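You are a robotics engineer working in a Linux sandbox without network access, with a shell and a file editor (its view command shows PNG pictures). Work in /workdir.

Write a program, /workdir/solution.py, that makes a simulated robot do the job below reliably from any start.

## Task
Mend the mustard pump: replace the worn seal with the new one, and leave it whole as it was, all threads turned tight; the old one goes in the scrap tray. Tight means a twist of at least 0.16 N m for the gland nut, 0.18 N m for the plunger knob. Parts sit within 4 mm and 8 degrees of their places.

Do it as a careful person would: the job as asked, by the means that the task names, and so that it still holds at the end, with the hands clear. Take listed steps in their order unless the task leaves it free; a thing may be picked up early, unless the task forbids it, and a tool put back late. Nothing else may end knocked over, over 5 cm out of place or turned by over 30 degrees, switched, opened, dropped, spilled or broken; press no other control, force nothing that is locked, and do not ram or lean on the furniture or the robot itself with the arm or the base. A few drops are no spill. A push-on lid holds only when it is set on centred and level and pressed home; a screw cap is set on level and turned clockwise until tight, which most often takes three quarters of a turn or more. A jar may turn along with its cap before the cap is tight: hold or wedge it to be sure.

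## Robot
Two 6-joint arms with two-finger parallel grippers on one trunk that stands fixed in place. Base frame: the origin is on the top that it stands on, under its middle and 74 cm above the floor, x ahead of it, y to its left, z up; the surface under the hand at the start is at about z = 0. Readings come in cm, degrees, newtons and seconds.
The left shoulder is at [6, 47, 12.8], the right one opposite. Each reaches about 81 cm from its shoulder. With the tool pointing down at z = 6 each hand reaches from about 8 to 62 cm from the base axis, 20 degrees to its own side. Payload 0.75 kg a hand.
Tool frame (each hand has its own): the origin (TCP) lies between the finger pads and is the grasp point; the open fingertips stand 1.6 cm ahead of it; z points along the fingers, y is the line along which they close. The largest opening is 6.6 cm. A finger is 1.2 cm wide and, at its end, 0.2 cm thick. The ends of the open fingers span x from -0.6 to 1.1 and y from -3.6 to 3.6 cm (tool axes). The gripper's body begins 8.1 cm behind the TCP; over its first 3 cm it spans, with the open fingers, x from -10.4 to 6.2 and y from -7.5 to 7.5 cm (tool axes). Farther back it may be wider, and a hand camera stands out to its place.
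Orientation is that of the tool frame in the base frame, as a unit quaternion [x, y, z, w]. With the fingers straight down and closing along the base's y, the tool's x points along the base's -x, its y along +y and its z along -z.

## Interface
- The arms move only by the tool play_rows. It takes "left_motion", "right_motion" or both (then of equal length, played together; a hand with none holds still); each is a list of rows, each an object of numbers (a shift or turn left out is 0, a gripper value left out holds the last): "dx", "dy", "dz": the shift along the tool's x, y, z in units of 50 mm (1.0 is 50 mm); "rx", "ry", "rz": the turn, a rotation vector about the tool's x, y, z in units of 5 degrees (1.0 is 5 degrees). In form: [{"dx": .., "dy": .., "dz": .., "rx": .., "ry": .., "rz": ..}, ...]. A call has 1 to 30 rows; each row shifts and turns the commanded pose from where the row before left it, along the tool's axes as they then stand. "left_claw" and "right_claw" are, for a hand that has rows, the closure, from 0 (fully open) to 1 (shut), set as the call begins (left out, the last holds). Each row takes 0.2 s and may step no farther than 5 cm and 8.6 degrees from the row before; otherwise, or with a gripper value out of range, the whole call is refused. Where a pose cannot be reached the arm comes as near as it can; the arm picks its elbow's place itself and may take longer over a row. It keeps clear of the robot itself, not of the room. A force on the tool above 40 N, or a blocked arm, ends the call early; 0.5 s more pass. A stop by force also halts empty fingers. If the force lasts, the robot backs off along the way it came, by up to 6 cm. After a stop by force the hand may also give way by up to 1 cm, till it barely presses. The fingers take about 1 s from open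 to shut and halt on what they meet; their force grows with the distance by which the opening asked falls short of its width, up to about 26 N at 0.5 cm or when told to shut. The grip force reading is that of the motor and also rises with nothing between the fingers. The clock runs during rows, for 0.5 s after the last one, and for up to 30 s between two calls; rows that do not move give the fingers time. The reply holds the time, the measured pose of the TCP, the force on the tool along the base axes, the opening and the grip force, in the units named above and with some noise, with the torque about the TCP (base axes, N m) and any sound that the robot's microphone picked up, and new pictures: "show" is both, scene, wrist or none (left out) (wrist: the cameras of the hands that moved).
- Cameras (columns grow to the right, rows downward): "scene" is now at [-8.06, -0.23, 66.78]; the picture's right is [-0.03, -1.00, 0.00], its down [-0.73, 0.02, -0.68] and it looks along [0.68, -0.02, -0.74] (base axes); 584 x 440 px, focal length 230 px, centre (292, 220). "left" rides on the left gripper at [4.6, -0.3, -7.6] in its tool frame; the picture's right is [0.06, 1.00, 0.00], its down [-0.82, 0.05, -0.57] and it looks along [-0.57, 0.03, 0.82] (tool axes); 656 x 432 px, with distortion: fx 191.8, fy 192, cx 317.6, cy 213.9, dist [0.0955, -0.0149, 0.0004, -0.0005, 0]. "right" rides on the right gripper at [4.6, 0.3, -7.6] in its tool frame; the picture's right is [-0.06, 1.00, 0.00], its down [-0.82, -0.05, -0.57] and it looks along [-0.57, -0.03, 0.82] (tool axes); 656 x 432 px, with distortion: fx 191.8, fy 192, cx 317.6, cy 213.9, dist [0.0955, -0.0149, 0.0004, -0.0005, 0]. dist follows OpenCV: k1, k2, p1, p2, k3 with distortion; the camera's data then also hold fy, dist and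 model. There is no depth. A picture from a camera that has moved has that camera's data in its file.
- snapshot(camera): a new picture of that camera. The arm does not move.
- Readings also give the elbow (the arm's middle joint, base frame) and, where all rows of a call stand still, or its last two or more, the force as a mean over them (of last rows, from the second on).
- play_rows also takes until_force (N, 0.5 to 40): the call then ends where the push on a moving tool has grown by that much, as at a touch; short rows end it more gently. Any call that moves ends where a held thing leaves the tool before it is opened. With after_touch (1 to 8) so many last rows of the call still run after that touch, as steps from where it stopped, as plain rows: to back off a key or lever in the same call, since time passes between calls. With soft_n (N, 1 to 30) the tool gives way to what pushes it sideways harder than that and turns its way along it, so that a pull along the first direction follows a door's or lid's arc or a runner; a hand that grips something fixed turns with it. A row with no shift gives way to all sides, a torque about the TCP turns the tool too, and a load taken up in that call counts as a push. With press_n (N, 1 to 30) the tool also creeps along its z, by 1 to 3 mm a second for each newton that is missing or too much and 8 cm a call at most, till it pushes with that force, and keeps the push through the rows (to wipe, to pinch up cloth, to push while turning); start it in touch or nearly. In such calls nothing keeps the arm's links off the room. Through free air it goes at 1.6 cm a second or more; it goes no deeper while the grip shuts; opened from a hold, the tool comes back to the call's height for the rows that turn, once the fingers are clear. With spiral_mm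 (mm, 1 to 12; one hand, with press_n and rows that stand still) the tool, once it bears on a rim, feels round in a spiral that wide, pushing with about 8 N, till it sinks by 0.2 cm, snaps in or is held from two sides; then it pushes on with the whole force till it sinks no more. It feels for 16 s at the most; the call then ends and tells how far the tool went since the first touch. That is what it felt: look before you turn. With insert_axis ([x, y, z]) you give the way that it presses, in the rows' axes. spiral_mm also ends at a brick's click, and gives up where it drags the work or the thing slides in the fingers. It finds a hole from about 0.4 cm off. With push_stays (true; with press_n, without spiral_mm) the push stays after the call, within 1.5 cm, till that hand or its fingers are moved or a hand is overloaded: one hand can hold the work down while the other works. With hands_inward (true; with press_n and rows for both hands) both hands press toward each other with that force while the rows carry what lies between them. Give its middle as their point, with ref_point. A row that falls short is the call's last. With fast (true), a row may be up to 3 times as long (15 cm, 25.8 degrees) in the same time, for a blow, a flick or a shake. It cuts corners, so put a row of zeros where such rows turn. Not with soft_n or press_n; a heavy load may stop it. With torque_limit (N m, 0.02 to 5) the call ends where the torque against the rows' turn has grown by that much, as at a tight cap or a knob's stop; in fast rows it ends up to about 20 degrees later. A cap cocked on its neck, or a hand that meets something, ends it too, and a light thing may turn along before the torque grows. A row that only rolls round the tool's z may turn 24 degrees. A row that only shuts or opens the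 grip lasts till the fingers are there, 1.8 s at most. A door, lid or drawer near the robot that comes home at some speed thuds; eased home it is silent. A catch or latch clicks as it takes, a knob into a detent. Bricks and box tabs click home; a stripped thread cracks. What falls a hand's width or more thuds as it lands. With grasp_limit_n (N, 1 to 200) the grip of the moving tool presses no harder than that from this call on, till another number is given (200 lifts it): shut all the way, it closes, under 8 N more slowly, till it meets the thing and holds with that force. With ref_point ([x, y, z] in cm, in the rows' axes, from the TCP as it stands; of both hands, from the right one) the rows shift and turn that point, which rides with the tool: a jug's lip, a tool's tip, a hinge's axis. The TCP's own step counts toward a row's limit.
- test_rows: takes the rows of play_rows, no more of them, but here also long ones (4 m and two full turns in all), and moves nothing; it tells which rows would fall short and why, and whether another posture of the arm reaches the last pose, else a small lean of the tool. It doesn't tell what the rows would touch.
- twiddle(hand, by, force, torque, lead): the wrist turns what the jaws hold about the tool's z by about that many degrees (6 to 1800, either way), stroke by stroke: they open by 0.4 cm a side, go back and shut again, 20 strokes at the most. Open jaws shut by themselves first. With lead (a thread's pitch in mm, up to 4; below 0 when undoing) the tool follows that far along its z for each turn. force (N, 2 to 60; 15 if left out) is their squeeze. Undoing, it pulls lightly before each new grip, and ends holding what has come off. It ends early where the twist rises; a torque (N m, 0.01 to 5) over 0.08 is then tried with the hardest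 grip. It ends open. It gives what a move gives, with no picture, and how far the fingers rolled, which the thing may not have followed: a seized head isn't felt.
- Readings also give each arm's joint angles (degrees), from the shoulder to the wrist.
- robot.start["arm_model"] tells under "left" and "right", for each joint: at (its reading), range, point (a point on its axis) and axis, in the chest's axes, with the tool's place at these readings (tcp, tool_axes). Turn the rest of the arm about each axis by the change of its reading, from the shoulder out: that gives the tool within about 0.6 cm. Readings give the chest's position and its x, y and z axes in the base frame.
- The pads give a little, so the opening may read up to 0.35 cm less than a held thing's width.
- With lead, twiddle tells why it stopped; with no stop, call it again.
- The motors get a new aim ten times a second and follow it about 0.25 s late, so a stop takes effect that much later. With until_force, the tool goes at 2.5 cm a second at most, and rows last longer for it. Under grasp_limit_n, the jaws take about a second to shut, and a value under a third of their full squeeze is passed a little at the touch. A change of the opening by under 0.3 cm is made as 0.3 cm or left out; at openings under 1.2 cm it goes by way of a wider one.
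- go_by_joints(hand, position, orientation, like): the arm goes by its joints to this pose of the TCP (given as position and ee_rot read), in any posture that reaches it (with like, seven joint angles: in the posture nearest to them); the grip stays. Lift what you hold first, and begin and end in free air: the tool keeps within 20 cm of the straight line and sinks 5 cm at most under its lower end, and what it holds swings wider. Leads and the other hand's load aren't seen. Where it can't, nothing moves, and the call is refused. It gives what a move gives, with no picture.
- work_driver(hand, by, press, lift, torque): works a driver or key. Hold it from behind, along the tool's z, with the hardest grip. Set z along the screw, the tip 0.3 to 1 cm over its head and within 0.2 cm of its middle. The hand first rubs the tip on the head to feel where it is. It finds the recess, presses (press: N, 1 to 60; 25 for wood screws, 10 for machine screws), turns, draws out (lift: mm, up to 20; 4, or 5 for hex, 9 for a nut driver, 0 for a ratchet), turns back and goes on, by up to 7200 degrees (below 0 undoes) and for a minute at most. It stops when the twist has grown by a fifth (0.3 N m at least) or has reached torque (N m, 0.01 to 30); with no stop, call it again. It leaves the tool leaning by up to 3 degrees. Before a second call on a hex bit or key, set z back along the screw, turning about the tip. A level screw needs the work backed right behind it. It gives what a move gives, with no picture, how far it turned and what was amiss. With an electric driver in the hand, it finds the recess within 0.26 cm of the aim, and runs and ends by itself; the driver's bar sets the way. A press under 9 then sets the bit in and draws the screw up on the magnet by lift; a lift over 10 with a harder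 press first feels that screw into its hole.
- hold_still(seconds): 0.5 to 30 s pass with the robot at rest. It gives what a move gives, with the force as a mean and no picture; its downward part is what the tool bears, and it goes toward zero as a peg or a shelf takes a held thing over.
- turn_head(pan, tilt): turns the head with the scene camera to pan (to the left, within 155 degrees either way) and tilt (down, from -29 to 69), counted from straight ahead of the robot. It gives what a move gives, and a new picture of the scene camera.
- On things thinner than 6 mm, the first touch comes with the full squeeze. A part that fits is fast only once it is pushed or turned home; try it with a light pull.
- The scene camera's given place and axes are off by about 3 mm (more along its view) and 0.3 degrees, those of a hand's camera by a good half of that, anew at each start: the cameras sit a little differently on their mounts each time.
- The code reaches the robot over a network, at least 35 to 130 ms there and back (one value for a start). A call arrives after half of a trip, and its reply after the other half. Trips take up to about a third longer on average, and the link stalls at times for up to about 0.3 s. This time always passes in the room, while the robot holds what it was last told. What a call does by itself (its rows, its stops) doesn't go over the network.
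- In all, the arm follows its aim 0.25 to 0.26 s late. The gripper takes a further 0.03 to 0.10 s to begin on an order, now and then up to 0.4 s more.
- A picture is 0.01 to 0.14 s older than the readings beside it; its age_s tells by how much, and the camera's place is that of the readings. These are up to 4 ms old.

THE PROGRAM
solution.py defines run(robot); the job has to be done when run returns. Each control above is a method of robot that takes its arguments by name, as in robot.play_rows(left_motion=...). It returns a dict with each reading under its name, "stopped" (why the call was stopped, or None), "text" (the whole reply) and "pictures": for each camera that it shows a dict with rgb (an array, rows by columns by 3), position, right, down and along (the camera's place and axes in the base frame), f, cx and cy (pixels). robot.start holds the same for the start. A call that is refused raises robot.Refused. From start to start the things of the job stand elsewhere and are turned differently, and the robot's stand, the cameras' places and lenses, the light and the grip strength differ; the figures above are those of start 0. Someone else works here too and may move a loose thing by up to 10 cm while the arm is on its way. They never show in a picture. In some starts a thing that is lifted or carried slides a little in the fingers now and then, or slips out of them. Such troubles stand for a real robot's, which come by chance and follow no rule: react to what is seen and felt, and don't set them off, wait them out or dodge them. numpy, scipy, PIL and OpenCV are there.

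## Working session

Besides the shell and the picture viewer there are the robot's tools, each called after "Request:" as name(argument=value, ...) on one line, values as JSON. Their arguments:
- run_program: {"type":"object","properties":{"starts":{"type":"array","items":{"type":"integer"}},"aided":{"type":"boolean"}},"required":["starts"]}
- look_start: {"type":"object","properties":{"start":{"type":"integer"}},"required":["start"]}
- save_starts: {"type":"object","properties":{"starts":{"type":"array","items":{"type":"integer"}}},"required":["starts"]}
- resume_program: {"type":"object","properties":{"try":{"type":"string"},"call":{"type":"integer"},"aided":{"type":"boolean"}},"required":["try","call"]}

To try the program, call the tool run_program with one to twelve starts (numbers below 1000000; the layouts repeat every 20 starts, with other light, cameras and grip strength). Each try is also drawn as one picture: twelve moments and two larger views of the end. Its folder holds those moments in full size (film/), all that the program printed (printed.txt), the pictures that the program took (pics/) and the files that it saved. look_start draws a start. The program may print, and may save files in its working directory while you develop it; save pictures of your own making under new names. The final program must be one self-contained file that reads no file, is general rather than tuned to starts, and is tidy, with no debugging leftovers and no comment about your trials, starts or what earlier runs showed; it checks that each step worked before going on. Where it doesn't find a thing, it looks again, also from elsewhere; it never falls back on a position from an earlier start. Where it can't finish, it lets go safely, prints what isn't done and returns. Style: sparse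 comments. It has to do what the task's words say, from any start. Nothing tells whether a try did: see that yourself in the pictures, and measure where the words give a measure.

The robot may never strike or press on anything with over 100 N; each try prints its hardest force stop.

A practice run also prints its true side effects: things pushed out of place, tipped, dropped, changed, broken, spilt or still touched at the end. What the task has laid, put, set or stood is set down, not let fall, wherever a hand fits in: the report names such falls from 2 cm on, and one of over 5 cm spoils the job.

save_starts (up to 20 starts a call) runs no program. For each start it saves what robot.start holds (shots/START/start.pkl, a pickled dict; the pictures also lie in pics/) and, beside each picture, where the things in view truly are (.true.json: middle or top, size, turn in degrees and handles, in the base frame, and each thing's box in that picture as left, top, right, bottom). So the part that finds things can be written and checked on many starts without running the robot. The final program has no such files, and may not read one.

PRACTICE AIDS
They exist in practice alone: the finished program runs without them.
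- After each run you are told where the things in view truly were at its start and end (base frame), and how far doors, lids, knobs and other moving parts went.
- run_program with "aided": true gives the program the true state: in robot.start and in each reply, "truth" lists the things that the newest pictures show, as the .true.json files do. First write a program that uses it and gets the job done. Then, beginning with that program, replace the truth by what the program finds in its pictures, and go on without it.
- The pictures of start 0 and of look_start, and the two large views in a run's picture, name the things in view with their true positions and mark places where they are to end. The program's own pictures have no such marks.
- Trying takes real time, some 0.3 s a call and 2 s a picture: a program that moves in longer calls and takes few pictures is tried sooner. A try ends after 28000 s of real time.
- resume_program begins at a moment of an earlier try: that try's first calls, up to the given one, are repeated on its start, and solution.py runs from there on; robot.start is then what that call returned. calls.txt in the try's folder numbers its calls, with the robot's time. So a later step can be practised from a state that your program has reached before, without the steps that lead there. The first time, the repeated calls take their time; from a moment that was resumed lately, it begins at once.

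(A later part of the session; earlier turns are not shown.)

View /tmp/m.png

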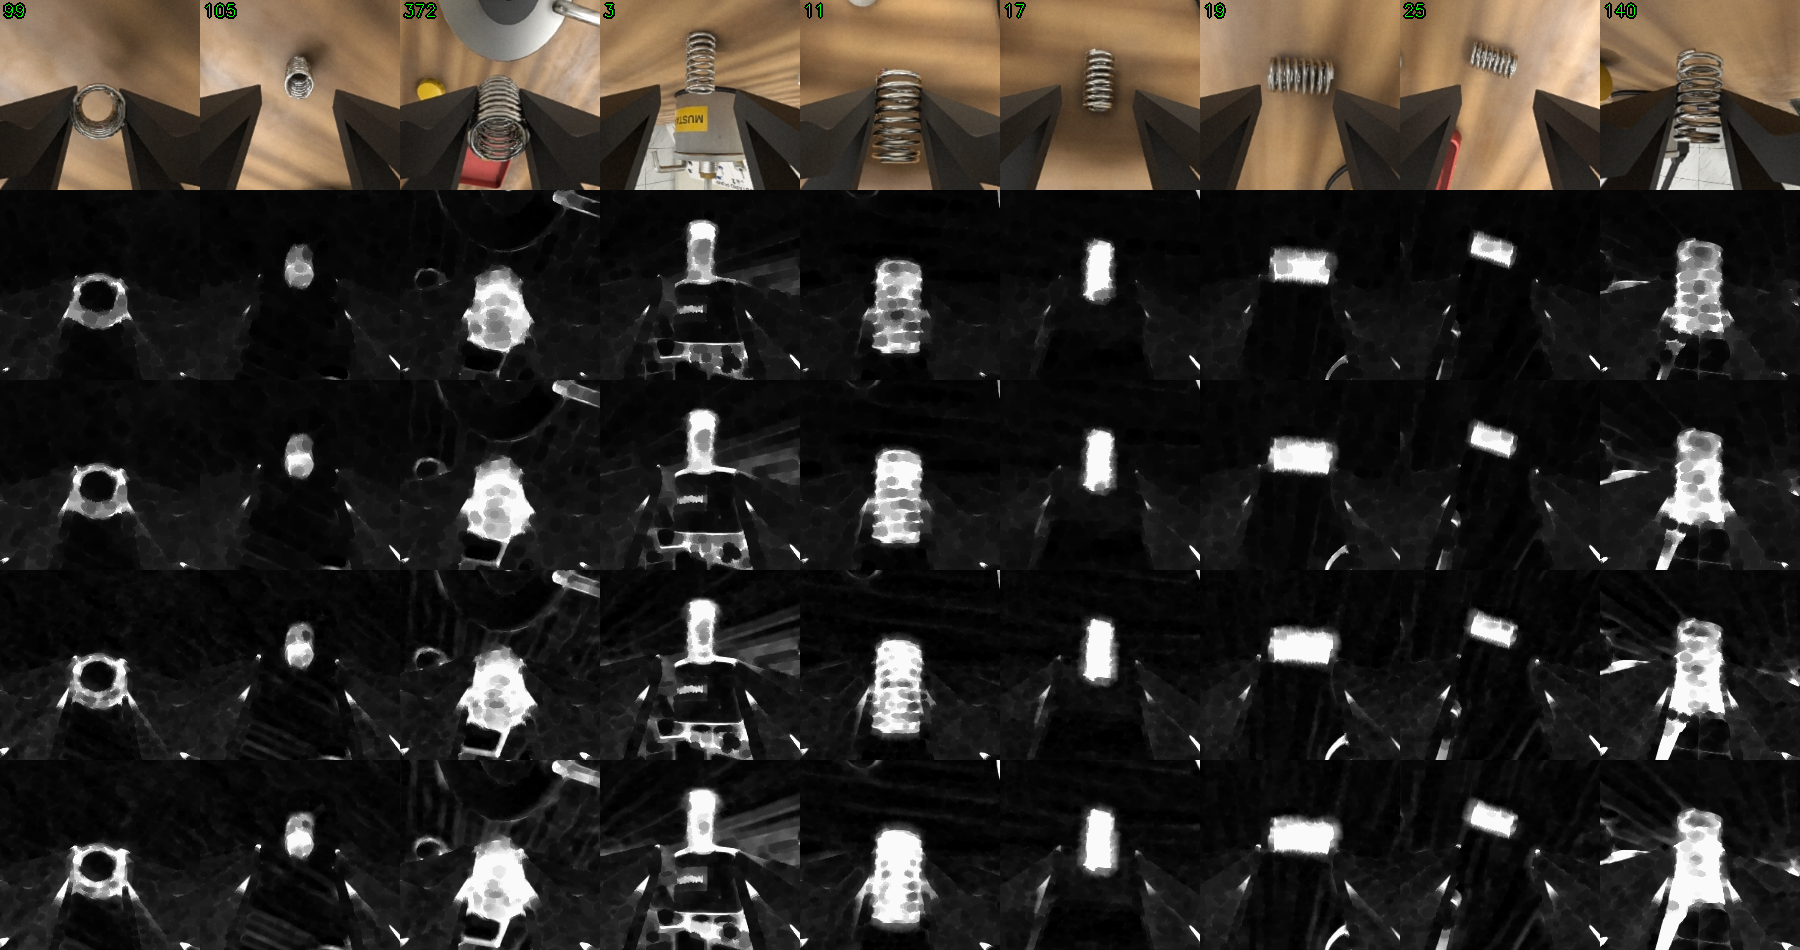

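```bash
cd /workdir && wc -l src/* dev/*.py && cat src/a_vision.py src/b_hand.py
```

```text
   294 src/a_vision.py
   262 src/b_hand.py
    53 src/c_parts.py
   123 src/d_table.py
   563 src/e_job.py
    37 dev/ba.py
    57 dev/ba2.py
   122 dev/base.py
    46 dev/dbg.py
    26 dev/e1.py
    21 dev/e2.py
    19 dev/e3.py
    21 dev/e4.py
    18 dev/e5.py
    51 dev/e6.py
    13 dev/e7.py
    26 dev/e8.py
    41 dev/fing.py
   158 dev/fit.py
    24 dev/kin.py
    16 dev/mont.py
    17 dev/off.py
    69 dev/trace.py
    20 dev/vis.py
    45 dev/x0.py
     9 dev/x1.py
    21 dev/x2.py
    39 dev/x3.py
     6 dev/x4.py
    12 dev/y1.py
    14 dev/y2.py
    26 dev/y3.py
    40 dev/y4.py
  2309 total
"""Replaces the worn seal of the mustard pump. Lengths are in cm, angles in degrees."""
import cv2
import numpy as np
from scipy.ndimage import distance_transform_edt, map_coordinates
from scipy.spatial.transform import Rotation

UP = np.array([0., 0., 1.])
FLAT = np.array([1., 1., 0.])
CELL = .5
GROUND = np.stack(np.meshgrid(np.arange(-15, 75, CELL), np.arange(-70, 70, CELL), 0., indexing='ij'), -1)[:, :, 0]


def unit(v):
    return v / (np.linalg.norm(v, axis=-1, keepdims=True) + 1e-12)


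def rot(v):
    return cv2.Rodrigues(np.radians(np.asarray(v, float)))[0]


def rotvec(R):
    return Rotation.from_matrix(R).as_rotvec(degrees=True)


def angle(a, b):
    return float(np.degrees(np.arccos(np.clip(a @ b, -1, 1))))


def basis(axis, toward):
    e = unit(toward - axis * (axis @ toward))
    return np.stack([e, np.cross(axis, e), axis], 1)


def rims(r, z0, z1, foot, axis=UP, n=16):
    """Points on the two rims of a cylinder."""
    th = np.arange(n) * 2 * np.pi / n
    P = np.concatenate([np.c_[r * np.cos(th), r * np.sin(th), np.full(n, z)] for z in (z0, z1)])
    return foot + P @ basis(axis, np.array([.6, .7, .1])).T


def refine(residual, x, sigma, weight, scale, rounds=3):
    """Robust Gauss-Newton with a zero-mean prior on x."""
    for _ in range(rounds):
        r = residual(x)
        J = np.stack([(residual(x + 1e-4 * e) - r) / 1e-4 for e in np.eye(len(x))], 1)
        Jw = J.T * (weight / (1 + (r / scale) ** 2))
        x = x - np.linalg.solve(Jw @ J + np.diag(sigma ** -2.), Jw @ r + x / sigma ** 2)
    return x


class Shape:
    """A round part: solids (r, z0, z1) and the edges (arc, r, z, channel) that it shows."""

    def __init__(self, solids, edges):
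        self.solids, self.edges = solids, edges
        self.radius = max(s[0] for s in solids)
        self.height = max(s[2] for s in solids)


class View:
    """A picture and its camera."""

    def __init__(self, pic, R=None, t=None):
        self.rgb = pic['rgb'].astype(np.float32)
        if R is None:
            u, _, v = np.linalg.svd(np.stack([pic['right'], pic['down'], pic['along']], 1))
            R, t = u @ v, np.array(pic['position'], float)
        self.R, self.t = R, t
        self.K = np.array([[pic['f'], 0, pic['cx']], [0, pic.get('fy', pic['f']), pic['cy']], [0, 0, 1.]])
        self.dist = np.array(pic.get('dist', [0.] * 5), float)
        self.h, self.w = self.rgb.shape[:2]
        self.free = np.ones((self.h, self.w), bool)
        self.cache = {}

    def pixels(self, Q):
        z = np.maximum(Q[..., 2], .5)
        x, y = Q[..., 0] / z, Q[..., 1] / z
        k1, k2, p1, p2, _ = self.dist
        r2 = np.minimum(x * x + y * y, 4.5)
        g = 1 + k1 * r2 + k2 * r2 * r2
        x, y = x * g + 2 * p1 * x * y + p2 * (r2 + 2 * x * x), y * g + p1 * (r2 + 2 * y * y) + 2 * p2 * x * y
        return np.stack([self.K[0, 0] * x + self.K[0, 2], self.K[1, 1] * y + self.K[1, 2]], -1)

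    def project(self, P):
        return self.pixels((np.asarray(P, float) - self.t) @ self.R)

    def rays(self, uv):
        uv = np.asarray(uv, float).reshape(-1, 1, 2)
        n = cv2.undistortPointsIter(uv, self.K, self.dist, None, None, (3, 30, 1e-6))[:, 0]
        return unit(np.c_[n, np.ones(len(n))]) @ self.R.T

    def on_plane(self, uv, z):
        d = self.rays(uv)
        return self.t + d * ((z - self.t[2]) / np.minimum(d[:, 2:], -1e-3))

    def sees(self, uv):
        u, v = np.round(uv).astype(int).T
        inside = (u > 4) & (u < self.w - 5) & (v > 4) & (v < self.h - 5)
        return inside & self.free[np.clip(v, 0, self.h - 1), np.clip(u, 0, self.w - 1)]

    def hull(self, P):
        return cv2.convexHull(np.clip(self.project(P), -2000, 2000).round().astype(np.int32))

    def shadow(self, bodies, margin=0):
        """The pixels that these convex bodies cover."""
        out = np.zeros((self.h, self.w), np.uint8)
        for P in bodies:
            if ((P - self.t) @ self.R[:, 2]).max() > 1:
                cv2.fillConvexPoly(out, self.hull(P), 1)
        return cv2.dilate(out, np.ones((2 * margin + 1,) * 2, np.uint8)) > 0

    def mask(self, colour):
        if 'tints' not in self.cache:
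            r, g, b = cv2.split(np.log(cv2.GaussianBlur(self.rgb, (0, 0), .8) + 8))
            tints = np.stack([r - g, g - b, (r + g + b) / 3], -1)
            uv = self.project(GROUND[30:140:3, 60:220:3].reshape(-1, 3))
            u, v = uv[self.sees(uv)].round().astype(int).T
            top = tints[v, u]
            top = top[(top[:, 0] > .1) & (abs(top[:, 1] - top[:, 0] - .15) < .25)]
            wood = np.median(top[top[:, :2].sum(1) >= np.median(top[:, :2].sum(1))], 0)
            wood = np.median(top[abs(top - wood)[:, :2].sum(1) < .15], 0)
            self.cache['tints'] = cv2.split(tints - wood)
        return COLOURS[colour](*self.cache['tints']) & self.free

    def channel(self, name):
        if name not in self.cache:
            r, g, b = cv2.split(cv2.GaussianBlur(self.rgb, (0, 0), .6))
            self.cache[name] = CHANNELS[name](r, g, b)
        return self.cache[name]


# Each channel is higher on its part than around it; a step of 1 is a faint edge.
CHANNELS = {
    'yellow': lambda r, g, b: (np.minimum(r, g) - b) / 10,
    'grey': lambda r, g, b: 20 * (b - r) / ((r + g + b) / 3 + 30),
    'dark': lambda r, g, b: -(r + g + b) / 24,
    'white': lambda r, g, b: (b - .4 * r) / 7,
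    'blue': lambda r, g, b: (b - r) / 8,
    'ochre': lambda r, g, b: 20 * (2 * np.log(g + 8) - np.log(r + 8) - np.log(b + 8)),
}

# Colours by their log red/green, log green/blue and log brightness, each less that of the table top.
COLOURS = {
    'wood': lambda a, b, v: (abs(a) < .09) & (abs(b) < .15) & (a + b > -.17),
    'red': lambda a, b, v: (a > .25) & (a - b > .3),
    'yellow': lambda a, b, v: (b > .5) & (a < .15),
    'ochre': lambda a, b, v: (b - 1.5 * a > .17) & (b > .08) & (b < .55),
    'blue': lambda a, b, v: a + b < -.95,
    'white': lambda a, b, v: (a + b < -.2) & (a + b > -.9) & (v > 0),
    'black': lambda a, b, v: (a + b > -.9) & (a < .1) & (v < -.55),
    'grey': lambda a, b, v: (a + b < -.17) & (a + b > -.9),
}


def hidden(P, eye, solids):
    out = np.zeros(len(P), bool)
    D = eye - P + [0, 0, 1e-9]
    nearest = -(P[:, :2] * D[:, :2]).sum(1) / ((D[:, :2] ** 2).sum(1) + 1e-9)
    for r, z0, z1 in solids:
        ta, tb = (z0 - P[:, 2]) / D[:, 2], (z1 - P[:, 2]) / D[:, 2]
        lo, hi = np.maximum(np.minimum(ta, tb), 0), np.minimum(np.maximum(ta, tb), 1)
        t = np.clip(nearest, lo, np.maximum(hi, lo))
        out |= (hi > lo) & (np.linalg.norm(P[:, :2] + t[:, None] * D[:, :2], axis=1) < r)
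    return out


def outline(edge, eye, focal):
    """Points, tangents and outward normals of an edge, for an eye in the x-z plane."""
    arc, r, z = edge[:3]
    limb = np.arccos(min(r / (eye[0] + 1e-9), 1))
    if arc in ('top', 'bottom'):
        arc = 'far' if (eye[2] > z) == (arc == 'top') else 'near'
    if arc == 'side':
        n = max(2, int((z[1] - z[0]) * 3)) if limb > .3 else 0
        zs, th = np.tile(np.linspace(z[0], z[1], n + 2)[1:-1], 2), np.repeat([limb, -limb], n)
        T = np.tile(UP, (2 * n, 1))
    else:
        n = int(np.clip(1.8 * r * focal / np.hypot(eye[0], eye[2] - z), 20, 120))
        th = (np.arange(n) + .5) / n * 2 * np.pi - np.pi
        lo, hi = {'far': (limb, 4), 'back': (1.9, 4), 'near': (0, limb), 'all': (0, 4)}[arc]
        th = th[(abs(th) > lo) & (abs(th) < hi)]
        zs, T = th * 0 + z, np.stack([-np.sin(th), np.cos(th), th * 0], 1)
    N = np.stack([np.cos(th), np.sin(th), th * 0], 1)
    return N * r + zs[:, None] * UP, T, N


def edge_points(view, shapes, foot, axis, levels, blockers):
    B = basis(axis, view.t - foot)
    eye, groups = (view.t - foot) @ B, []
    for i, (shape, h) in enumerate(zip(shapes, levels)):
        solids = [(r - .06, z0 + h + .03, z1 + h - .03) for r, z0, z1 in shape.solids]
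        solids += [(r + .12, z0 + k + .03, z1 + k + .1) for other, k in zip(shapes[i + 1:], levels[i + 1:])
                   for r, z0, z1 in other.solids]
        for edge in shape.edges:
            P, T, N = outline(edge, eye - h * UP, view.K[0, 0])
            W = foot + (P + h * UP) @ B.T
            uv = view.project(W)
            n = unit(view.project(W + .01 * T @ B.T) - uv)[:, ::-1] * [1, -1]
            n *= np.sign(((view.project(W + .01 * N @ B.T) - uv) * n).sum(1))[:, None]
            ok = view.sees(uv) & ~hidden(P + h * UP, eye, solids)
            for other, c, a in blockers:
                C = basis(a, view.t - c)
                ok &= ~hidden((W - c) @ C, (view.t - c) @ C, [(r + .2, z0 - .15, z1 + .15) for r, z0, z1 in other.solids])
            if ok.any():
                groups.append(dict(part=np.full(ok.sum(), i), channel=edge[3], P=P[ok], uv=uv[ok], n=n[ok]))
    return B, groups


def find_edges(view, channel, uv, n, reach):
    """Offset along each normal at which the channel falls most, and a weight for it."""
    t = np.arange(-reach - 1, reach + 1.01, .5)
    profile = 0
    for side in (-1, 0, 1):
        q = uv[:, None] + n[:, None] * t[:, None] + side * n[:, None, ::-1] * [1, -1]
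        profile = profile + map_coordinates(view.channel(channel), [q[..., 1], q[..., 0]], order=1, mode='nearest') / 3
    G, t = profile[:, :-4] - profile[:, 4:], t[2:-2]
    peak = (G[:, 1:-1] >= G[:, :-2]) & (G[:, 1:-1] > G[:, 2:])
    score = np.where(peak, G[:, 1:-1] * (1 - .5 * (t[1:-1] / reach) ** 2), 0)
    k, i = score.argmax(1) + 1, np.arange(len(uv))
    before, top, after = G[i, k - 1], G[i, k], G[i, k + 1]
    offset = t[k] + .5 * np.clip(.5 * (before - after) / np.minimum(before - 2 * top + after, -1e-6), -1, 1)
    return offset, np.where(score.max(1) > 0, np.clip(top - .6, 0, 1), 0)


def best_shift(view, groups, reach):
    d = np.arange(-reach, reach + 1)
    score = np.zeros((len(d), len(d)))
    for g in groups:
        gy, gx = np.gradient(cv2.GaussianBlur(view.channel(g['channel']), (0, 0), 1.5))
        u, v = g['uv'].round().astype(int).T[:, :, None, None]
        u, v = np.clip(u + d, 0, view.w - 1), np.clip(v + d[:, None], 0, view.h - 1)
        fall = -(gx[v, u] * g['n'][:, 0, None, None] + gy[v, u] * g['n'][:, 1, None, None])
        score += (np.clip(fall, -.3, 1) * view.free[v, u]).sum(0)
    row, col = np.unravel_index(score.argmax(), score.shape)
    return np.array([d[col], d[row]], float)


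def patches(view, mask, shape, z):
    """Middles, taken at height z, of the patches that are about as large as the shape would be there."""
    mask = cv2.morphologyEx(mask.astype(np.uint8), cv2.MORPH_CLOSE, np.ones((3, 3), np.uint8))
    _, _, stats, middles = cv2.connectedComponentsWithStats(mask)
    found = []
    for area, uv in zip(stats[1:, 4], middles[1:]):
        if area > 5 and view.rays(uv)[0, 2] < -.2:
            p = view.on_plane(uv, z)[0]
            size = area / (cv2.contourArea(view.hull(rims(shape.radius, -shape.height / 2, shape.height / 2, p))) + 1)
            if .12 < size < 2.2:
                found.append((abs(np.log(size)), p))
    return [p for _, p in sorted(found, key=lambda f: f[0])]


class Fit:
    """Pose of coaxial shapes in a view, from a guess and how far off it may be."""

    def __init__(self, view, shapes, foot, axis, levels=(0,), shift=.5, tilt=2., slide=0., search=0, blockers=()):
        count, levels = len(shapes), np.array(levels, float)
        sigma = np.r_[np.ones(3) * shift, [np.radians(tilt)] * 2, np.ones(count) * slide] + 1e-5
        pivot, across = levels.mean() + shapes[-1].height / 2, basis(axis, view.t - foot)[:, :2]

        def pose(x):
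            a = unit(axis + across @ x[3:5])
            return foot + pivot * (axis - a) + x[:3], a, levels + x[5:]

        def residual(x):
            c, a, h = pose(x)
            return ((view.project(c + (P + h[part, None] * UP) @ basis(a, B[:, 0]).T) - found) * n).sum(1)

        x = np.zeros(5 + count)
        self.view, self.foot, self.axis, self.levels = view, foot, axis, levels
        self.share, self.count = np.zeros(count), np.zeros(count, int)
        for reach in (0,) * bool(search) + (6, 4, 2.5, 2, 2):
            B, groups = edge_points(view, shapes, *pose(x), blockers)
            if not groups:
                return
            P, uv, n, part = (np.concatenate([g[k] for g in groups]) for k in ('P', 'uv', 'n', 'part'))
            if reach:
                offset, weight = np.hstack([find_edges(view, g['channel'], g['uv'], g['n'], reach) for g in groups])
                found = uv + n * offset[:, None]
                x = refine(residual, x, sigma, weight * 1.5, reach / 4)
            else:
                shifts = [best_shift(view, [g for g in groups if g['part'][0] == i], search) for i in range(count)]
                found = uv + np.array(shifts)[part]
                x = refine(residual, x, sigma, np.full(len(P), .03), 8)
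        self.foot, self.axis, self.levels = pose(x)
        good = (weight > .3) & (abs(residual(x)) < 1)
        self.count = np.bincount(part[good], minlength=count)
        self.share = self.count / np.maximum(np.bincount(part, minlength=count), 1)
        self.points = (P + self.levels[part, None] * UP)[good], found[good], n[good]
        self.uv, self.good = uv, good

    def at(self, height):
        return self.foot + height * self.axis


JOINTS = [0, 1, 3, 4, 5, 6]
PLAY = np.array([.17, .85, .45, .22, .3, .3])  # how far friction leaves each joint behind its aim
RUN_UP = np.array([.3, .7, .9, .35, .5, 0])  # and how far each has to go to get over it
OPEN = 6.6
TIP = 1.65
FINGER_EDGE = np.array([[1.507, 1.635, -1.5], [.928, .014, 1.712], [-.08, -.01, 1.646], [-1.762, .454, -3.]])
FINGER_HULL = np.r_[FINGER_EDGE, [[2., 3.2, -4.], [2.2, 4.5, -6.], [-2.6, .7, -5.5], [-2.6, 4.5, -5.5]]]
KEYS = ('dx', 'dy', 'dz', 'rx', 'ry', 'rz')
STILL = np.zeros((1, 6))


class Trouble(Exception):
    pass


def lattice(*spans, step):
    """Points on the faces of a box."""
    P = np.stack(np.meshgrid(*(np.linspace(a, b, int((b - a) / step) + 2) for a, b in spans)), -1).reshape(-1, 3)
    return P[((P == P.min(0)) | (P == P.max(0))).any(1)]


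FINGER = np.r_[lattice((-.3, 1.), (0, .3), (.6, TIP), step=1.2), lattice((-1.2, 1.4), (0, 1.2), (-1.2, -.4), step=1.4),
               lattice((-2, 1.8), (.4, 2.6), (-3.4, -2.4), step=1.5), lattice((-2.6, 2.2), (.7, 4.2), (-7, -4.6), step=1.8)]
BODY = np.r_[lattice((-10.4, 6.2), (-7.5, 7.5), (-10.5, -8.1), step=2.5), lattice((-5, 6), (-5, 5), (-24, -13), step=4)]


class Hand:
    """One arm. Its poses are those of a model that is corrected by what its camera sees."""

    def __init__(self, robot, side):
        self.robot, self.side, self.sign = robot, side, 1 if side == 'left' else -1
        model, chest = robot.start['arm_model'][side], np.array([0, 0, robot.start['chest position'][2]])
        self.q0, self.range = np.array(model['at'])[JOINTS], np.array(model['range'], float)[JOINTS]
        self.range[4, 0] = 10  # keeps the wrist from flipping
        self.points, self.axes = np.array(model['point'])[JOINTS] + chest, unit(np.array(model['axis'])[JOINTS])
        self.base = self.points[0] * FLAT
        self.p0 = np.array(model['tcp']) + chest
        self.R0 = Rotation.from_matrix(np.array(model['tool_axes']).T).as_matrix()
        self.mount = np.array([4.66, -.28 * self.sign, -7.57])
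        self.mount_R = Rotation.from_euler('zyx', (90 - 4.2 * self.sign, -35, -2.42 * self.sign), degrees=True).as_matrix()
        self.fix = np.zeros(12)  # joint offsets, shift and turn of the camera
        self.sag = np.zeros(6)
        self.load, self.grip = None, None
        self.take(robot.start)
        self.along = -UP
        self.drop_aim()

    def chain(self, q):
        R, t, points, axes = np.eye(3), np.zeros(3), [], []
        for point, axis, turn in zip(self.points, self.axes, q - self.q0):
            points.append(R @ point + t)
            axes.append(R @ axis)
            Q = rot(axis * turn)
            t, R = t + R @ (point - Q @ point), R @ Q
        return R @ self.p0 + t, R @ self.R0, np.array(points), np.array(axes)

    def pose(self, q):
        return self.chain(q + self.fix[:6])[:2]

    def jacobian(self, q):
        p, R, points, axes = self.chain(q)
        return p, R, np.vstack([np.radians(np.cross(axes, p - points).T), axes.T])

    def solve(self, p, along, roll, q):
        """Joint angles near q that put the TCP at p with the fingers pointing along; None if out of reach."""
        q = np.r_[q[:5], roll]
        for _ in range(20):
            at, R, J = self.jacobian(q + self.fix[:6])
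            e = np.r_[p - at, R[:, :2].T @ np.degrees(np.cross(R[:, 2], along))]
            if abs(e).max() < 3e-3:
                return q
            J = np.vstack([J[:3], R[:, :2].T @ J[3:]])[:, :5]
            step = np.linalg.solve(J.T @ J + 1e-4 * np.eye(5), J.T @ e)
            q[:5] += step * min(1, 25 / abs(step).max())
            q[:5] = np.clip(q[:5], self.range[:5, 0] + 3, self.range[:5, 1] - 2)
        return None

    def posture(self, p, along=-UP, roll=0.):
        out = p - self.base
        yaw = self.q0[0] + self.axes[0, 2] * np.degrees(np.arctan2(out[1], out[0]) - self.heading())
        return self.solve(p, along, roll, np.array([yaw, 20, 95, 0, 70, 0]))

    def heading(self):
        out = self.points[4] - self.base
        return np.arctan2(out[1], out[0])

    def rolled(self, q, x):
        """q with the roll that brings the tool's x nearest to x."""
        R = self.pose(q)[1]
        roll = (q[5] - self.sign * np.degrees(np.arctan2(R[:, 1] @ x, R[:, 0] @ x)) + 180) % 360 - 180
        return np.r_[q[:5], np.clip(roll, -170, 170)]

    def placed(self, p, R, near=None):
        """Posture with the TCP at p and these tool axes; None if out of reach."""
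        q = self.posture(p, R[:, 2]) if near is None else self.solve(p, R[:, 2], near[5], near)
        return None if q is None else self.rolled(q, R[:, 0])

    def take(self, reply):
        self.reply = reply
        q = np.array(reply[self.side + '_joint angles'])[JOINTS]
        p, R, J = self.jacobian(q)
        read = Rotation.from_quat(reply[self.side + '_ee_rot']).as_matrix()
        Jw = J.T * np.array([100, 100, 100, 15, 15, 15.]) ** 2
        e = np.r_[reply[self.side + '_position'] - p, rotvec(read @ R.T)]
        self.q = q + np.linalg.solve(Jw @ J + 900 * np.eye(6), Jw @ e)
        self.p, self.R = self.pose(self.q)
        self.width, self.twist = reply[self.side + '_grip_width'], reply[self.side + '_torque'][2]
        return reply

    def drop_aim(self):
        self.lag = np.zeros(6)
        self.aim = self.chain(self.q + self.sag)[:2]

    def play(self, rows, width=None, **options):
        """Plays rows of shifts (cm) and turns (degrees) along the tool's axes."""
        options[self.side + '_motion'] = [dict(zip(KEYS, (np.array(row) / 5).tolist())) for row in rows]
        if width is not None:
            options[self.side + '_claw'] = float(np.clip(1 - width / OPEN, 0, 1))
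        reply = self.take(self.robot.play_rows(**options))
        for row in rows:
            p, R = self.aim
            self.aim = p + R @ row[:3], R @ rot(row[3:])
        if reply['stopped']:
            self.drop_aim()
        if self.grip and self.width < self.grip - .6:
            raise Trouble(f'the {self.load.name} slipped from the fingers')
        if reply['stopped'] and 'torque_limit' not in options:
            raise Trouble(f'the {self.side} arm was stopped: {reply["stopped"]}')
        return reply

    def follow(self, path, touching=False):
        """Plays a joint path, aiming ahead of each joint by its friction."""
        lag, anchor, (p, R), rows = self.lag, self.q, self.aim, []
        for q in path:
            moves = abs(q - anchor) > .3 * PLAY
            lag, anchor = np.where(moves, PLAY * np.sign(q - anchor), lag), np.where(moves, q, anchor)
            p1, R1 = self.chain(q + lag + self.sag)[:2]
            for left in range(int(max(np.linalg.norm(p1 - p) / 4.8, np.linalg.norm(rotvec(R.T @ R1)) / 8.4)) + 1, 0, -1):
                rows.append(np.r_[R.T @ (p1 - p), rotvec(R.T @ R1)] / left)
                p, R = p + R @ rows[-1][:3], R @ rot(rows[-1][3:])
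        self.along = self.pose(path[-1])[1][:, 2]
        for i in range(0, len(rows), 30):
            self.play(rows[i:i + 30])
        behind = path[-1] + lag - self.q
        self.lag = np.clip(behind, -1.5 * PLAY, 1.5 * PLAY)
        if not touching:
            self.sag = self.sag + behind - self.lag

    def line(self, q, end, step=3.):
        """Joint path from q to end, with the TCP on a straight line if that is within reach."""
        (p0, R0), (p1, R1) = self.pose(q), self.pose(end)
        swing = abs(end[5] - q[5]) + abs(end[0] - q[0]) + angle(R0[:, 2], R1[:, 2])
        n, path = int(max(np.linalg.norm(p1 - p0) / step, swing / 7)) + 1, [q]
        for t in np.arange(1, n + 1) / n:
            along = unit(R0[:, 2] * (1 - t) + R1[:, 2] * t)
            path.append(self.solve(p0 + (p1 - p0) * t, along, q[5] + (end[5] - q[5]) * t, path[-1]))
            if path[-1] is None or abs(path[-1] - path[-2]).max() > 20:
                return list(np.linspace(q, end, max(n, int(abs(end - q).max() / 6) + 1) + 1)[1:])
        return path[1:]

    def reach(self, p, R=None):
        """Posture at p with these tool axes, or with the present ones."""
        q = self.placed(p, np.c_[self.R[:, :2], self.along] if R is None else R, self.q)
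        if q is None:
            raise Trouble(f'the {self.side} hand does not reach {np.round(p, 1)}')
        return q

    def move(self, p, R=None, step=3., touching=False):
        self.follow(self.line(self.q, self.reach(p, R), step), touching)

    def settle(self, p, within):
        """Comes up to p from behind, correcting the aim each time, as sticking joints ignore small steps."""
        end = self.reach(p)
        back = self.reach(p - .6 * self.along) - end
        way = np.where([0, 1, 1, 0, 1, 0] * back > 0, -1, 1)
        start = end - way * np.maximum(abs(back), RUN_UP)
        path = self.line(self.q, start, 1.5)
        for gain in (1, .6, .6, .6, .6):
            e = self.R.T @ (p - self.p)
            if np.hypot(*e[:2]) < within and abs(e[2]) < .2 + within / 2:
                break
            self.follow(path + [start, (start + end) / 2, end], True)
            self.sag, self.lag, path = self.sag + gain * (end - self.q), way * PLAY, [start]

    def relax(self, down=0.):
        """Aims where the hand is, so that it pulls on nothing."""
        (p, R), (p1, R1) = self.aim, self.chain(self.q + self.sag)[:2]
        self.lag = np.zeros(6)
        self.play([np.r_[R.T @ (p1 - down * UP - p), rotvec(R.T @ R1)] / 2] * 2)

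    def spin(self, roll):
        """Rolls the wrist alone."""
        turn = (roll - self.q[5]) * -self.sign
        n = int(abs(turn) // 23) + 1
        self.play([[0, 0, 0, 0, 0, turn / n]] * n)

    def shut(self, force):
        self.play(STILL, 0, grasp_limit_n=force)

    def open(self, width):
        self.load, self.grip = None, None
        self.play(STILL, width)

    def load_pose(self):
        return self.p + self.R @ self.load.held[0], self.R @ self.load.held[1]

    def outline(self, width):
        """Points on the hand and on what it holds, in the tool frame."""
        finger = FINGER + [0, width / 2, 0]
        held = [self.load.points(*self.load.held)] if self.load else []
        return np.concatenate([finger, finger * [1, -1, 1], BODY] + held)

    def camera(self, q, fix):
        p, R = self.chain(q + fix[:6])[:2]
        return R @ self.mount_R @ rot(fix[9:12]), p + R @ (self.mount + fix[6:9])

    def look(self):
        reply = self.play(STILL, show='wrist')
        view = View(reply['pictures'][self.side], *self.camera(self.q, self.fix))
        fingers = [self.p + ((FINGER_HULL + [0, self.width / 2, 0]) * [1, side, 1]) @ self.R.T for side in (-1, 1)]
        view.q, view.free = self.q, ~view.shadow(fingers, 3)
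        return view

    def find_mount(self, reply):
        """Finds how the camera sits on the hand from the outline of the open fingers."""
        view = View(reply['pictures'][self.side], self.mount_R, self.mount)
        P, T = [], []
        for side in (-1, 1):
            corners = (FINGER_EDGE + [0, OPEN / 2, 0]) * [1, side, 1]
            for a, b, n in zip(corners, corners[1:], (16, 8, 20)):
                P.append(np.linspace(a, b, n + 4)[2:-2])
                T.append(np.tile(side * (b - a), (n, 1)))
        P, T, x = np.concatenate(P), np.concatenate(T), np.zeros(3)
        for reach in (12, 10, 8, 6, 4, 3, 2, 2):
            uv = view.project(P - x)
            n = unit(view.project(P + .001 * T - x) - uv)[:, ::-1] * [-1, 1]
            offset, weight = find_edges(view, 'dark', uv, n, reach)
            x = refine(lambda x: ((view.project(P - x) - uv) * n).sum(1) - offset, x, np.full(3, .25), weight, reach / 4, 2)
        found = np.mean((abs(offset) < .7) & (weight > .3)) > .6
        self.mount = self.mount + x * found
        return found

    def calibrate(self, fits, foot):
        """Corrects the arm model so that the upright pump stands in one place in all these views."""
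        def residual(x):
            out, c = [], foot + np.r_[x[12:], 0]
            for fit in fits:
                (R, t), (P, uv, n) = self.camera(fit.view.q, x), fit.points
                out.append(((fit.view.pixels((c + P @ basis(UP, t - c).T - t) @ R) - uv) * n).sum(1))
            return np.concatenate(out)

        sigma = np.array([1.2, .8, 1.2, 2, 2, 2, .03, .03, .05, .25, .25, .25, .5, .5])
        x = refine(residual, np.zeros(14), sigma, .3, 30)
        x = refine(residual, x, sigma, .3, 1)
        self.misfit = np.mean(abs(residual(x)) > 1.5)
        if self.misfit > .15:
            raise Trouble('the views of the pump do not agree')
        self.fix = x[:12]
        self.p, self.R = self.pose(self.q)
        return foot + np.r_[x[12:], 0]
```

```bash
cd /workdir && cat src/c_parts.py src/d_table.py
```

```text
LID_Z, ROD_TOP = 10.4, 20.8
JAR = Shape([(5.7, 0, 10)], [('near', 5.7, 0, 'dark')])
LID = Shape([(6, -.5, 0)], [('far', 6, 0, 'grey')])
NUT_TOP = Shape([(2.15, 0, 4.)], [('all', 2.14, 4., 'dark')])
KNOB_TOP = Shape([(2.05, 0, 1.7), (1.89, 1.7, 2.02)],
                 [('back', 1.89, 2.02, 'yellow'), ('far', 2.05, 1.7, 'yellow'), ('near', 2.05, .04, 'yellow'),
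                  ('side', 2.05, (0, 1.7), 'yellow')])
KNOB = Shape([(2.05, 0, 1.7), (1.94, 1.7, 2.02)],
             [('top', 1.94, 2.02, 'yellow'), ('bottom', 2.05, 0, 'yellow'), ('side', 2.05, (0, 1.7), 'yellow')])


def cylinder(r, h, channel):
    return Shape([(r, 0, h)], [('top', r, h, channel), ('bottom', r, 0, channel), ('side', r, (0, h), channel)])


class Part:
    """A part of the pump, whose foot belongs at the height seat."""
    pitch, holed, force = 0., 0, 10

    def __init__(self, name, shape, colour, seat):
        self.name, self.shape, self.colour, self.seat, self.free = name, shape, colour, seat, seat
        self.radius, self.height, self.width = shape.radius, shape.height, 2 * shape.radius - .07
        self.hold = 2.6 if self.height > 3 else 1.9  # height of the TCP above its foot
        self.level = seat  # None while it is off the pump
        self.centre, self.axis = None, UP  # where it was last seen off the pump
        self.held = None  # its centre and axis in the tool frame

    def points(self, centre, axis, margin=0.):
        return rims(self.radius + margin, -self.height / 2 - margin, self.height / 2 + margin, centre, axis)

    def rise(self, axis):
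        """Height of its centre above what it rests on."""
        return self.height / 2 * abs(axis[2]) + self.radius * np.hypot(axis[0], axis[1])

    def slant(self, axis):
        """The lean of the tool that stands it upright, if its axis in the tool frame is this."""
        lean = np.degrees(np.arctan2(axis[0], -axis[2]))
        return lean if self.holed else (lean + 90) % 180 - 90

    def fit(self, view, centre, axis, **options):
        fit = Fit(view, [self.shape], centre - axis * self.height / 2, axis, **options)
        return fit.at(self.height / 2), fit.axis, fit.share[0] * min(1, fit.count[0] / 15)


class Screwed(Part):
    """A part that comes off its thread at the height free. holed: 1 if its top has the small hole, -1 if its foot."""
    force = 20

    def __init__(self, name, shape, colour, seat, free, pitch, tight, holed, from_above):
        super().__init__(name, shape, colour, seat)
        self.free, self.pitch, self.tight, self.holed, self.from_above = free, pitch, tight, holed, from_above


def disc(r):
    return cv2.getStructuringElement(cv2.MORPH_ELLIPSE, (2 * int(r / CELL) + 1,) * 2)


def distance(cells):
    return CELL * (distance_transform_edt(~cells) - distance_transform_edt(cells))


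def sample(field, P):
    return map_coordinates(field, ((np.atleast_2d(P) - GROUND[0, 0])[:, :2] / CELL).T, order=1, mode='nearest')


def from_above(view, mask, z=0.):
    return cv2.remap(mask.astype(np.uint8), view.project(GROUND + z * UP).astype(np.float32), None, cv2.INTER_NEAREST)


def beside(across, above):
    """Distance from an upright body, from the distances to its side and to its top."""
    return np.hypot(np.maximum(across, 0), np.maximum(above, 0)) + np.minimum(np.maximum(across, above), 0)


class Plate:
    """A flat oblong thing on the table."""

    def __init__(self, colour, length, width, top):
        self.colour, self.size, self.top = colour, np.array([length, width]), top
        self.middle, self.axes = np.full(3, 1e3), np.eye(3)

    def find(self, view):
        _, labels, stats, _ = cv2.connectedComponentsWithStats(view.mask(self.colour).astype(np.uint8))
        for i in np.argsort(-stats[1:, 4])[:20] + 1:
            P = view.on_plane(np.argwhere(labels == i)[:, ::-1], .8 * self.top)[:, :2].astype(np.float32)
            middle, sides, turn = cv2.minAreaRect(P)
            oblong = cv2.contourArea(cv2.convexHull(P)) > .85 * np.prod(sides)
            if oblong and (abs(np.sort(sides)[::-1] / self.size - 1) < .2).all():
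                self.middle, self.axes = np.r_[middle, 0], rot((turn + 90 * (sides[0] < sides[1])) * UP)
                return True
        return False

    def inside(self, P):
        return (self.size / 2 - abs((P - self.middle) @ self.axes)[..., :2]).min(-1)


class Table:
    """What stands on the table and where there is room."""

    def __init__(self):
        self.pump, self.spout, self.tall, self.bare = None, None, None, None
        self.tray, self.board = Plate('red', 15, 11, 2.5), Plate('white', 7, 7, .8)

    def pump_bodies(self):
        bodies = [rims(6.3, 0, LID_Z + .3, self.pump), rims(2.5, LID_Z, ROD_TOP + 1.6, self.pump)]
        if self.spout is not None:
            bodies.append(rims(1, 4, 11.3, self.pump + 12 * UP, self.spout))
        return bodies

    def find_pump(self, view):
        """Finds the pump by its lid, a grey disc with bare table around it."""
        inner, outer = disc(5.5).astype(np.float32), disc(8.5) - np.pad(disc(6.5), int(2 / CELL)).astype(np.float32)
        steel = from_above(view, view.mask('grey') & ~view.mask('black'), LID_Z).astype(np.float32)
        wood = from_above(view, view.mask('wood'), LID_Z).astype(np.float32)
        score = cv2.filter2D(steel, -1, inner / inner.sum()) * cv2.filter2D(wood, -1, outer / outer.sum())
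        score *= (GROUND[..., 0] > 8) & (abs(GROUND[..., 1]) < 40)
        foot = GROUND[np.unravel_index(score.argmax(), score.shape)]
        if score.max() < .3:
            return False
        self.pump = Fit(view, [JAR, LID], foot, UP, [0, LID_Z], np.array([.7, .7, .1]), .1).foot * FLAT
        return True

    def find_spout(self, views):
        turns = np.radians(np.arange(0, 360, 2))
        ways = np.c_[np.cos(turns), np.sin(turns), 0 * turns]
        score = np.zeros(len(ways))
        for view in views:
            for r in (6.5, 7.5, 8.5, 9.5):
                for side, weight in ((0, 2), (1, -1), (-1, -1)):
                    uv = view.project(self.pump + r * ways + side * np.cross(UP, ways) + 12.6 * UP)
                    u, v = np.clip(uv.round().astype(int), 0, [view.w - 1, view.h - 1]).T
                    score += weight * np.where(view.sees(uv), view.mask('grey')[v, u], .5)
        self.spout = ways[score.argmax()]

    def map(self, view):
        """Whatever is not bare table is taken to be tall if it is large."""
        wood, red = from_above(view, view.mask('wood')), from_above(view, view.mask('red'))
        behind = from_above(view, view.shadow(self.pump_bodies(), 1))
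        taken = 1 - cv2.morphologyEx(wood, cv2.MORPH_CLOSE, disc(.5))
        other = cv2.morphologyEx(taken & ~behind & ~cv2.dilate(red, disc(2)) & 1, cv2.MORPH_CLOSE, disc(1))
        tall = (cv2.dilate(cv2.morphologyEx(other, cv2.MORPH_OPEN, disc(4.5)), disc(3)) & other) > 0
        self.tall, self.bare = distance(tall), distance((taken | behind) > 0)

    def floor(self, p):
        if np.linalg.norm((p - self.pump) * FLAT) < 5.7:
            return LID_Z
        return .4 if self.tray.inside(p) > 0 else self.board.top * (self.board.inside(p) > 0)

    def shows_tray(self, view, p):
        """Whether the tray's floor is seen on all sides of p."""
        uv = view.project(rims(2.3, .4, .4, p * FLAT))
        u, v = uv[view.sees(uv)].round().astype(int).T
        return len(u) > 6 and view.mask('red')[v, u].mean() > .8

    def clearance(self, P, parts=()):
        """Distance of each point from the nearest thing."""
        Q, z = P - self.pump, P[:, 2]
        r = np.hypot(Q[:, 0], Q[:, 1])
        gaps = [beside(sample(self.tall, P), z - 27), beside(r - 6, z - LID_Z), beside(r - 1.6, z - 12.7),
                beside(r - .6, z - ROD_TOP), beside(abs(self.tray.inside(P) - .3) - .3, z - self.tray.top),
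                beside(-self.board.inside(P), z - self.board.top),
                beside(np.linalg.norm((P - self.board.middle) * FLAT, axis=1) - .4, z - 1.6)]
        if self.spout is None:
            gaps.append(beside(r - 11, z - 13.2))
        else:
            gaps.append(beside(np.linalg.norm(Q * FLAT - np.clip(Q @ self.spout, 4, 10.2)[:, None] * self.spout, axis=1) - .6,
                               np.maximum(z - 13.2, 8.5 - z)))
        for part in parts:
            if part.level is not None:
                gaps.append(beside(r - part.radius, z - part.level - part.height))
            elif part.centre is not None:
                reach = np.hypot(part.radius, part.height / 2)
                gaps.append(np.linalg.norm(P - part.centre, axis=1) - reach)
        return np.min(gaps, 0)
```

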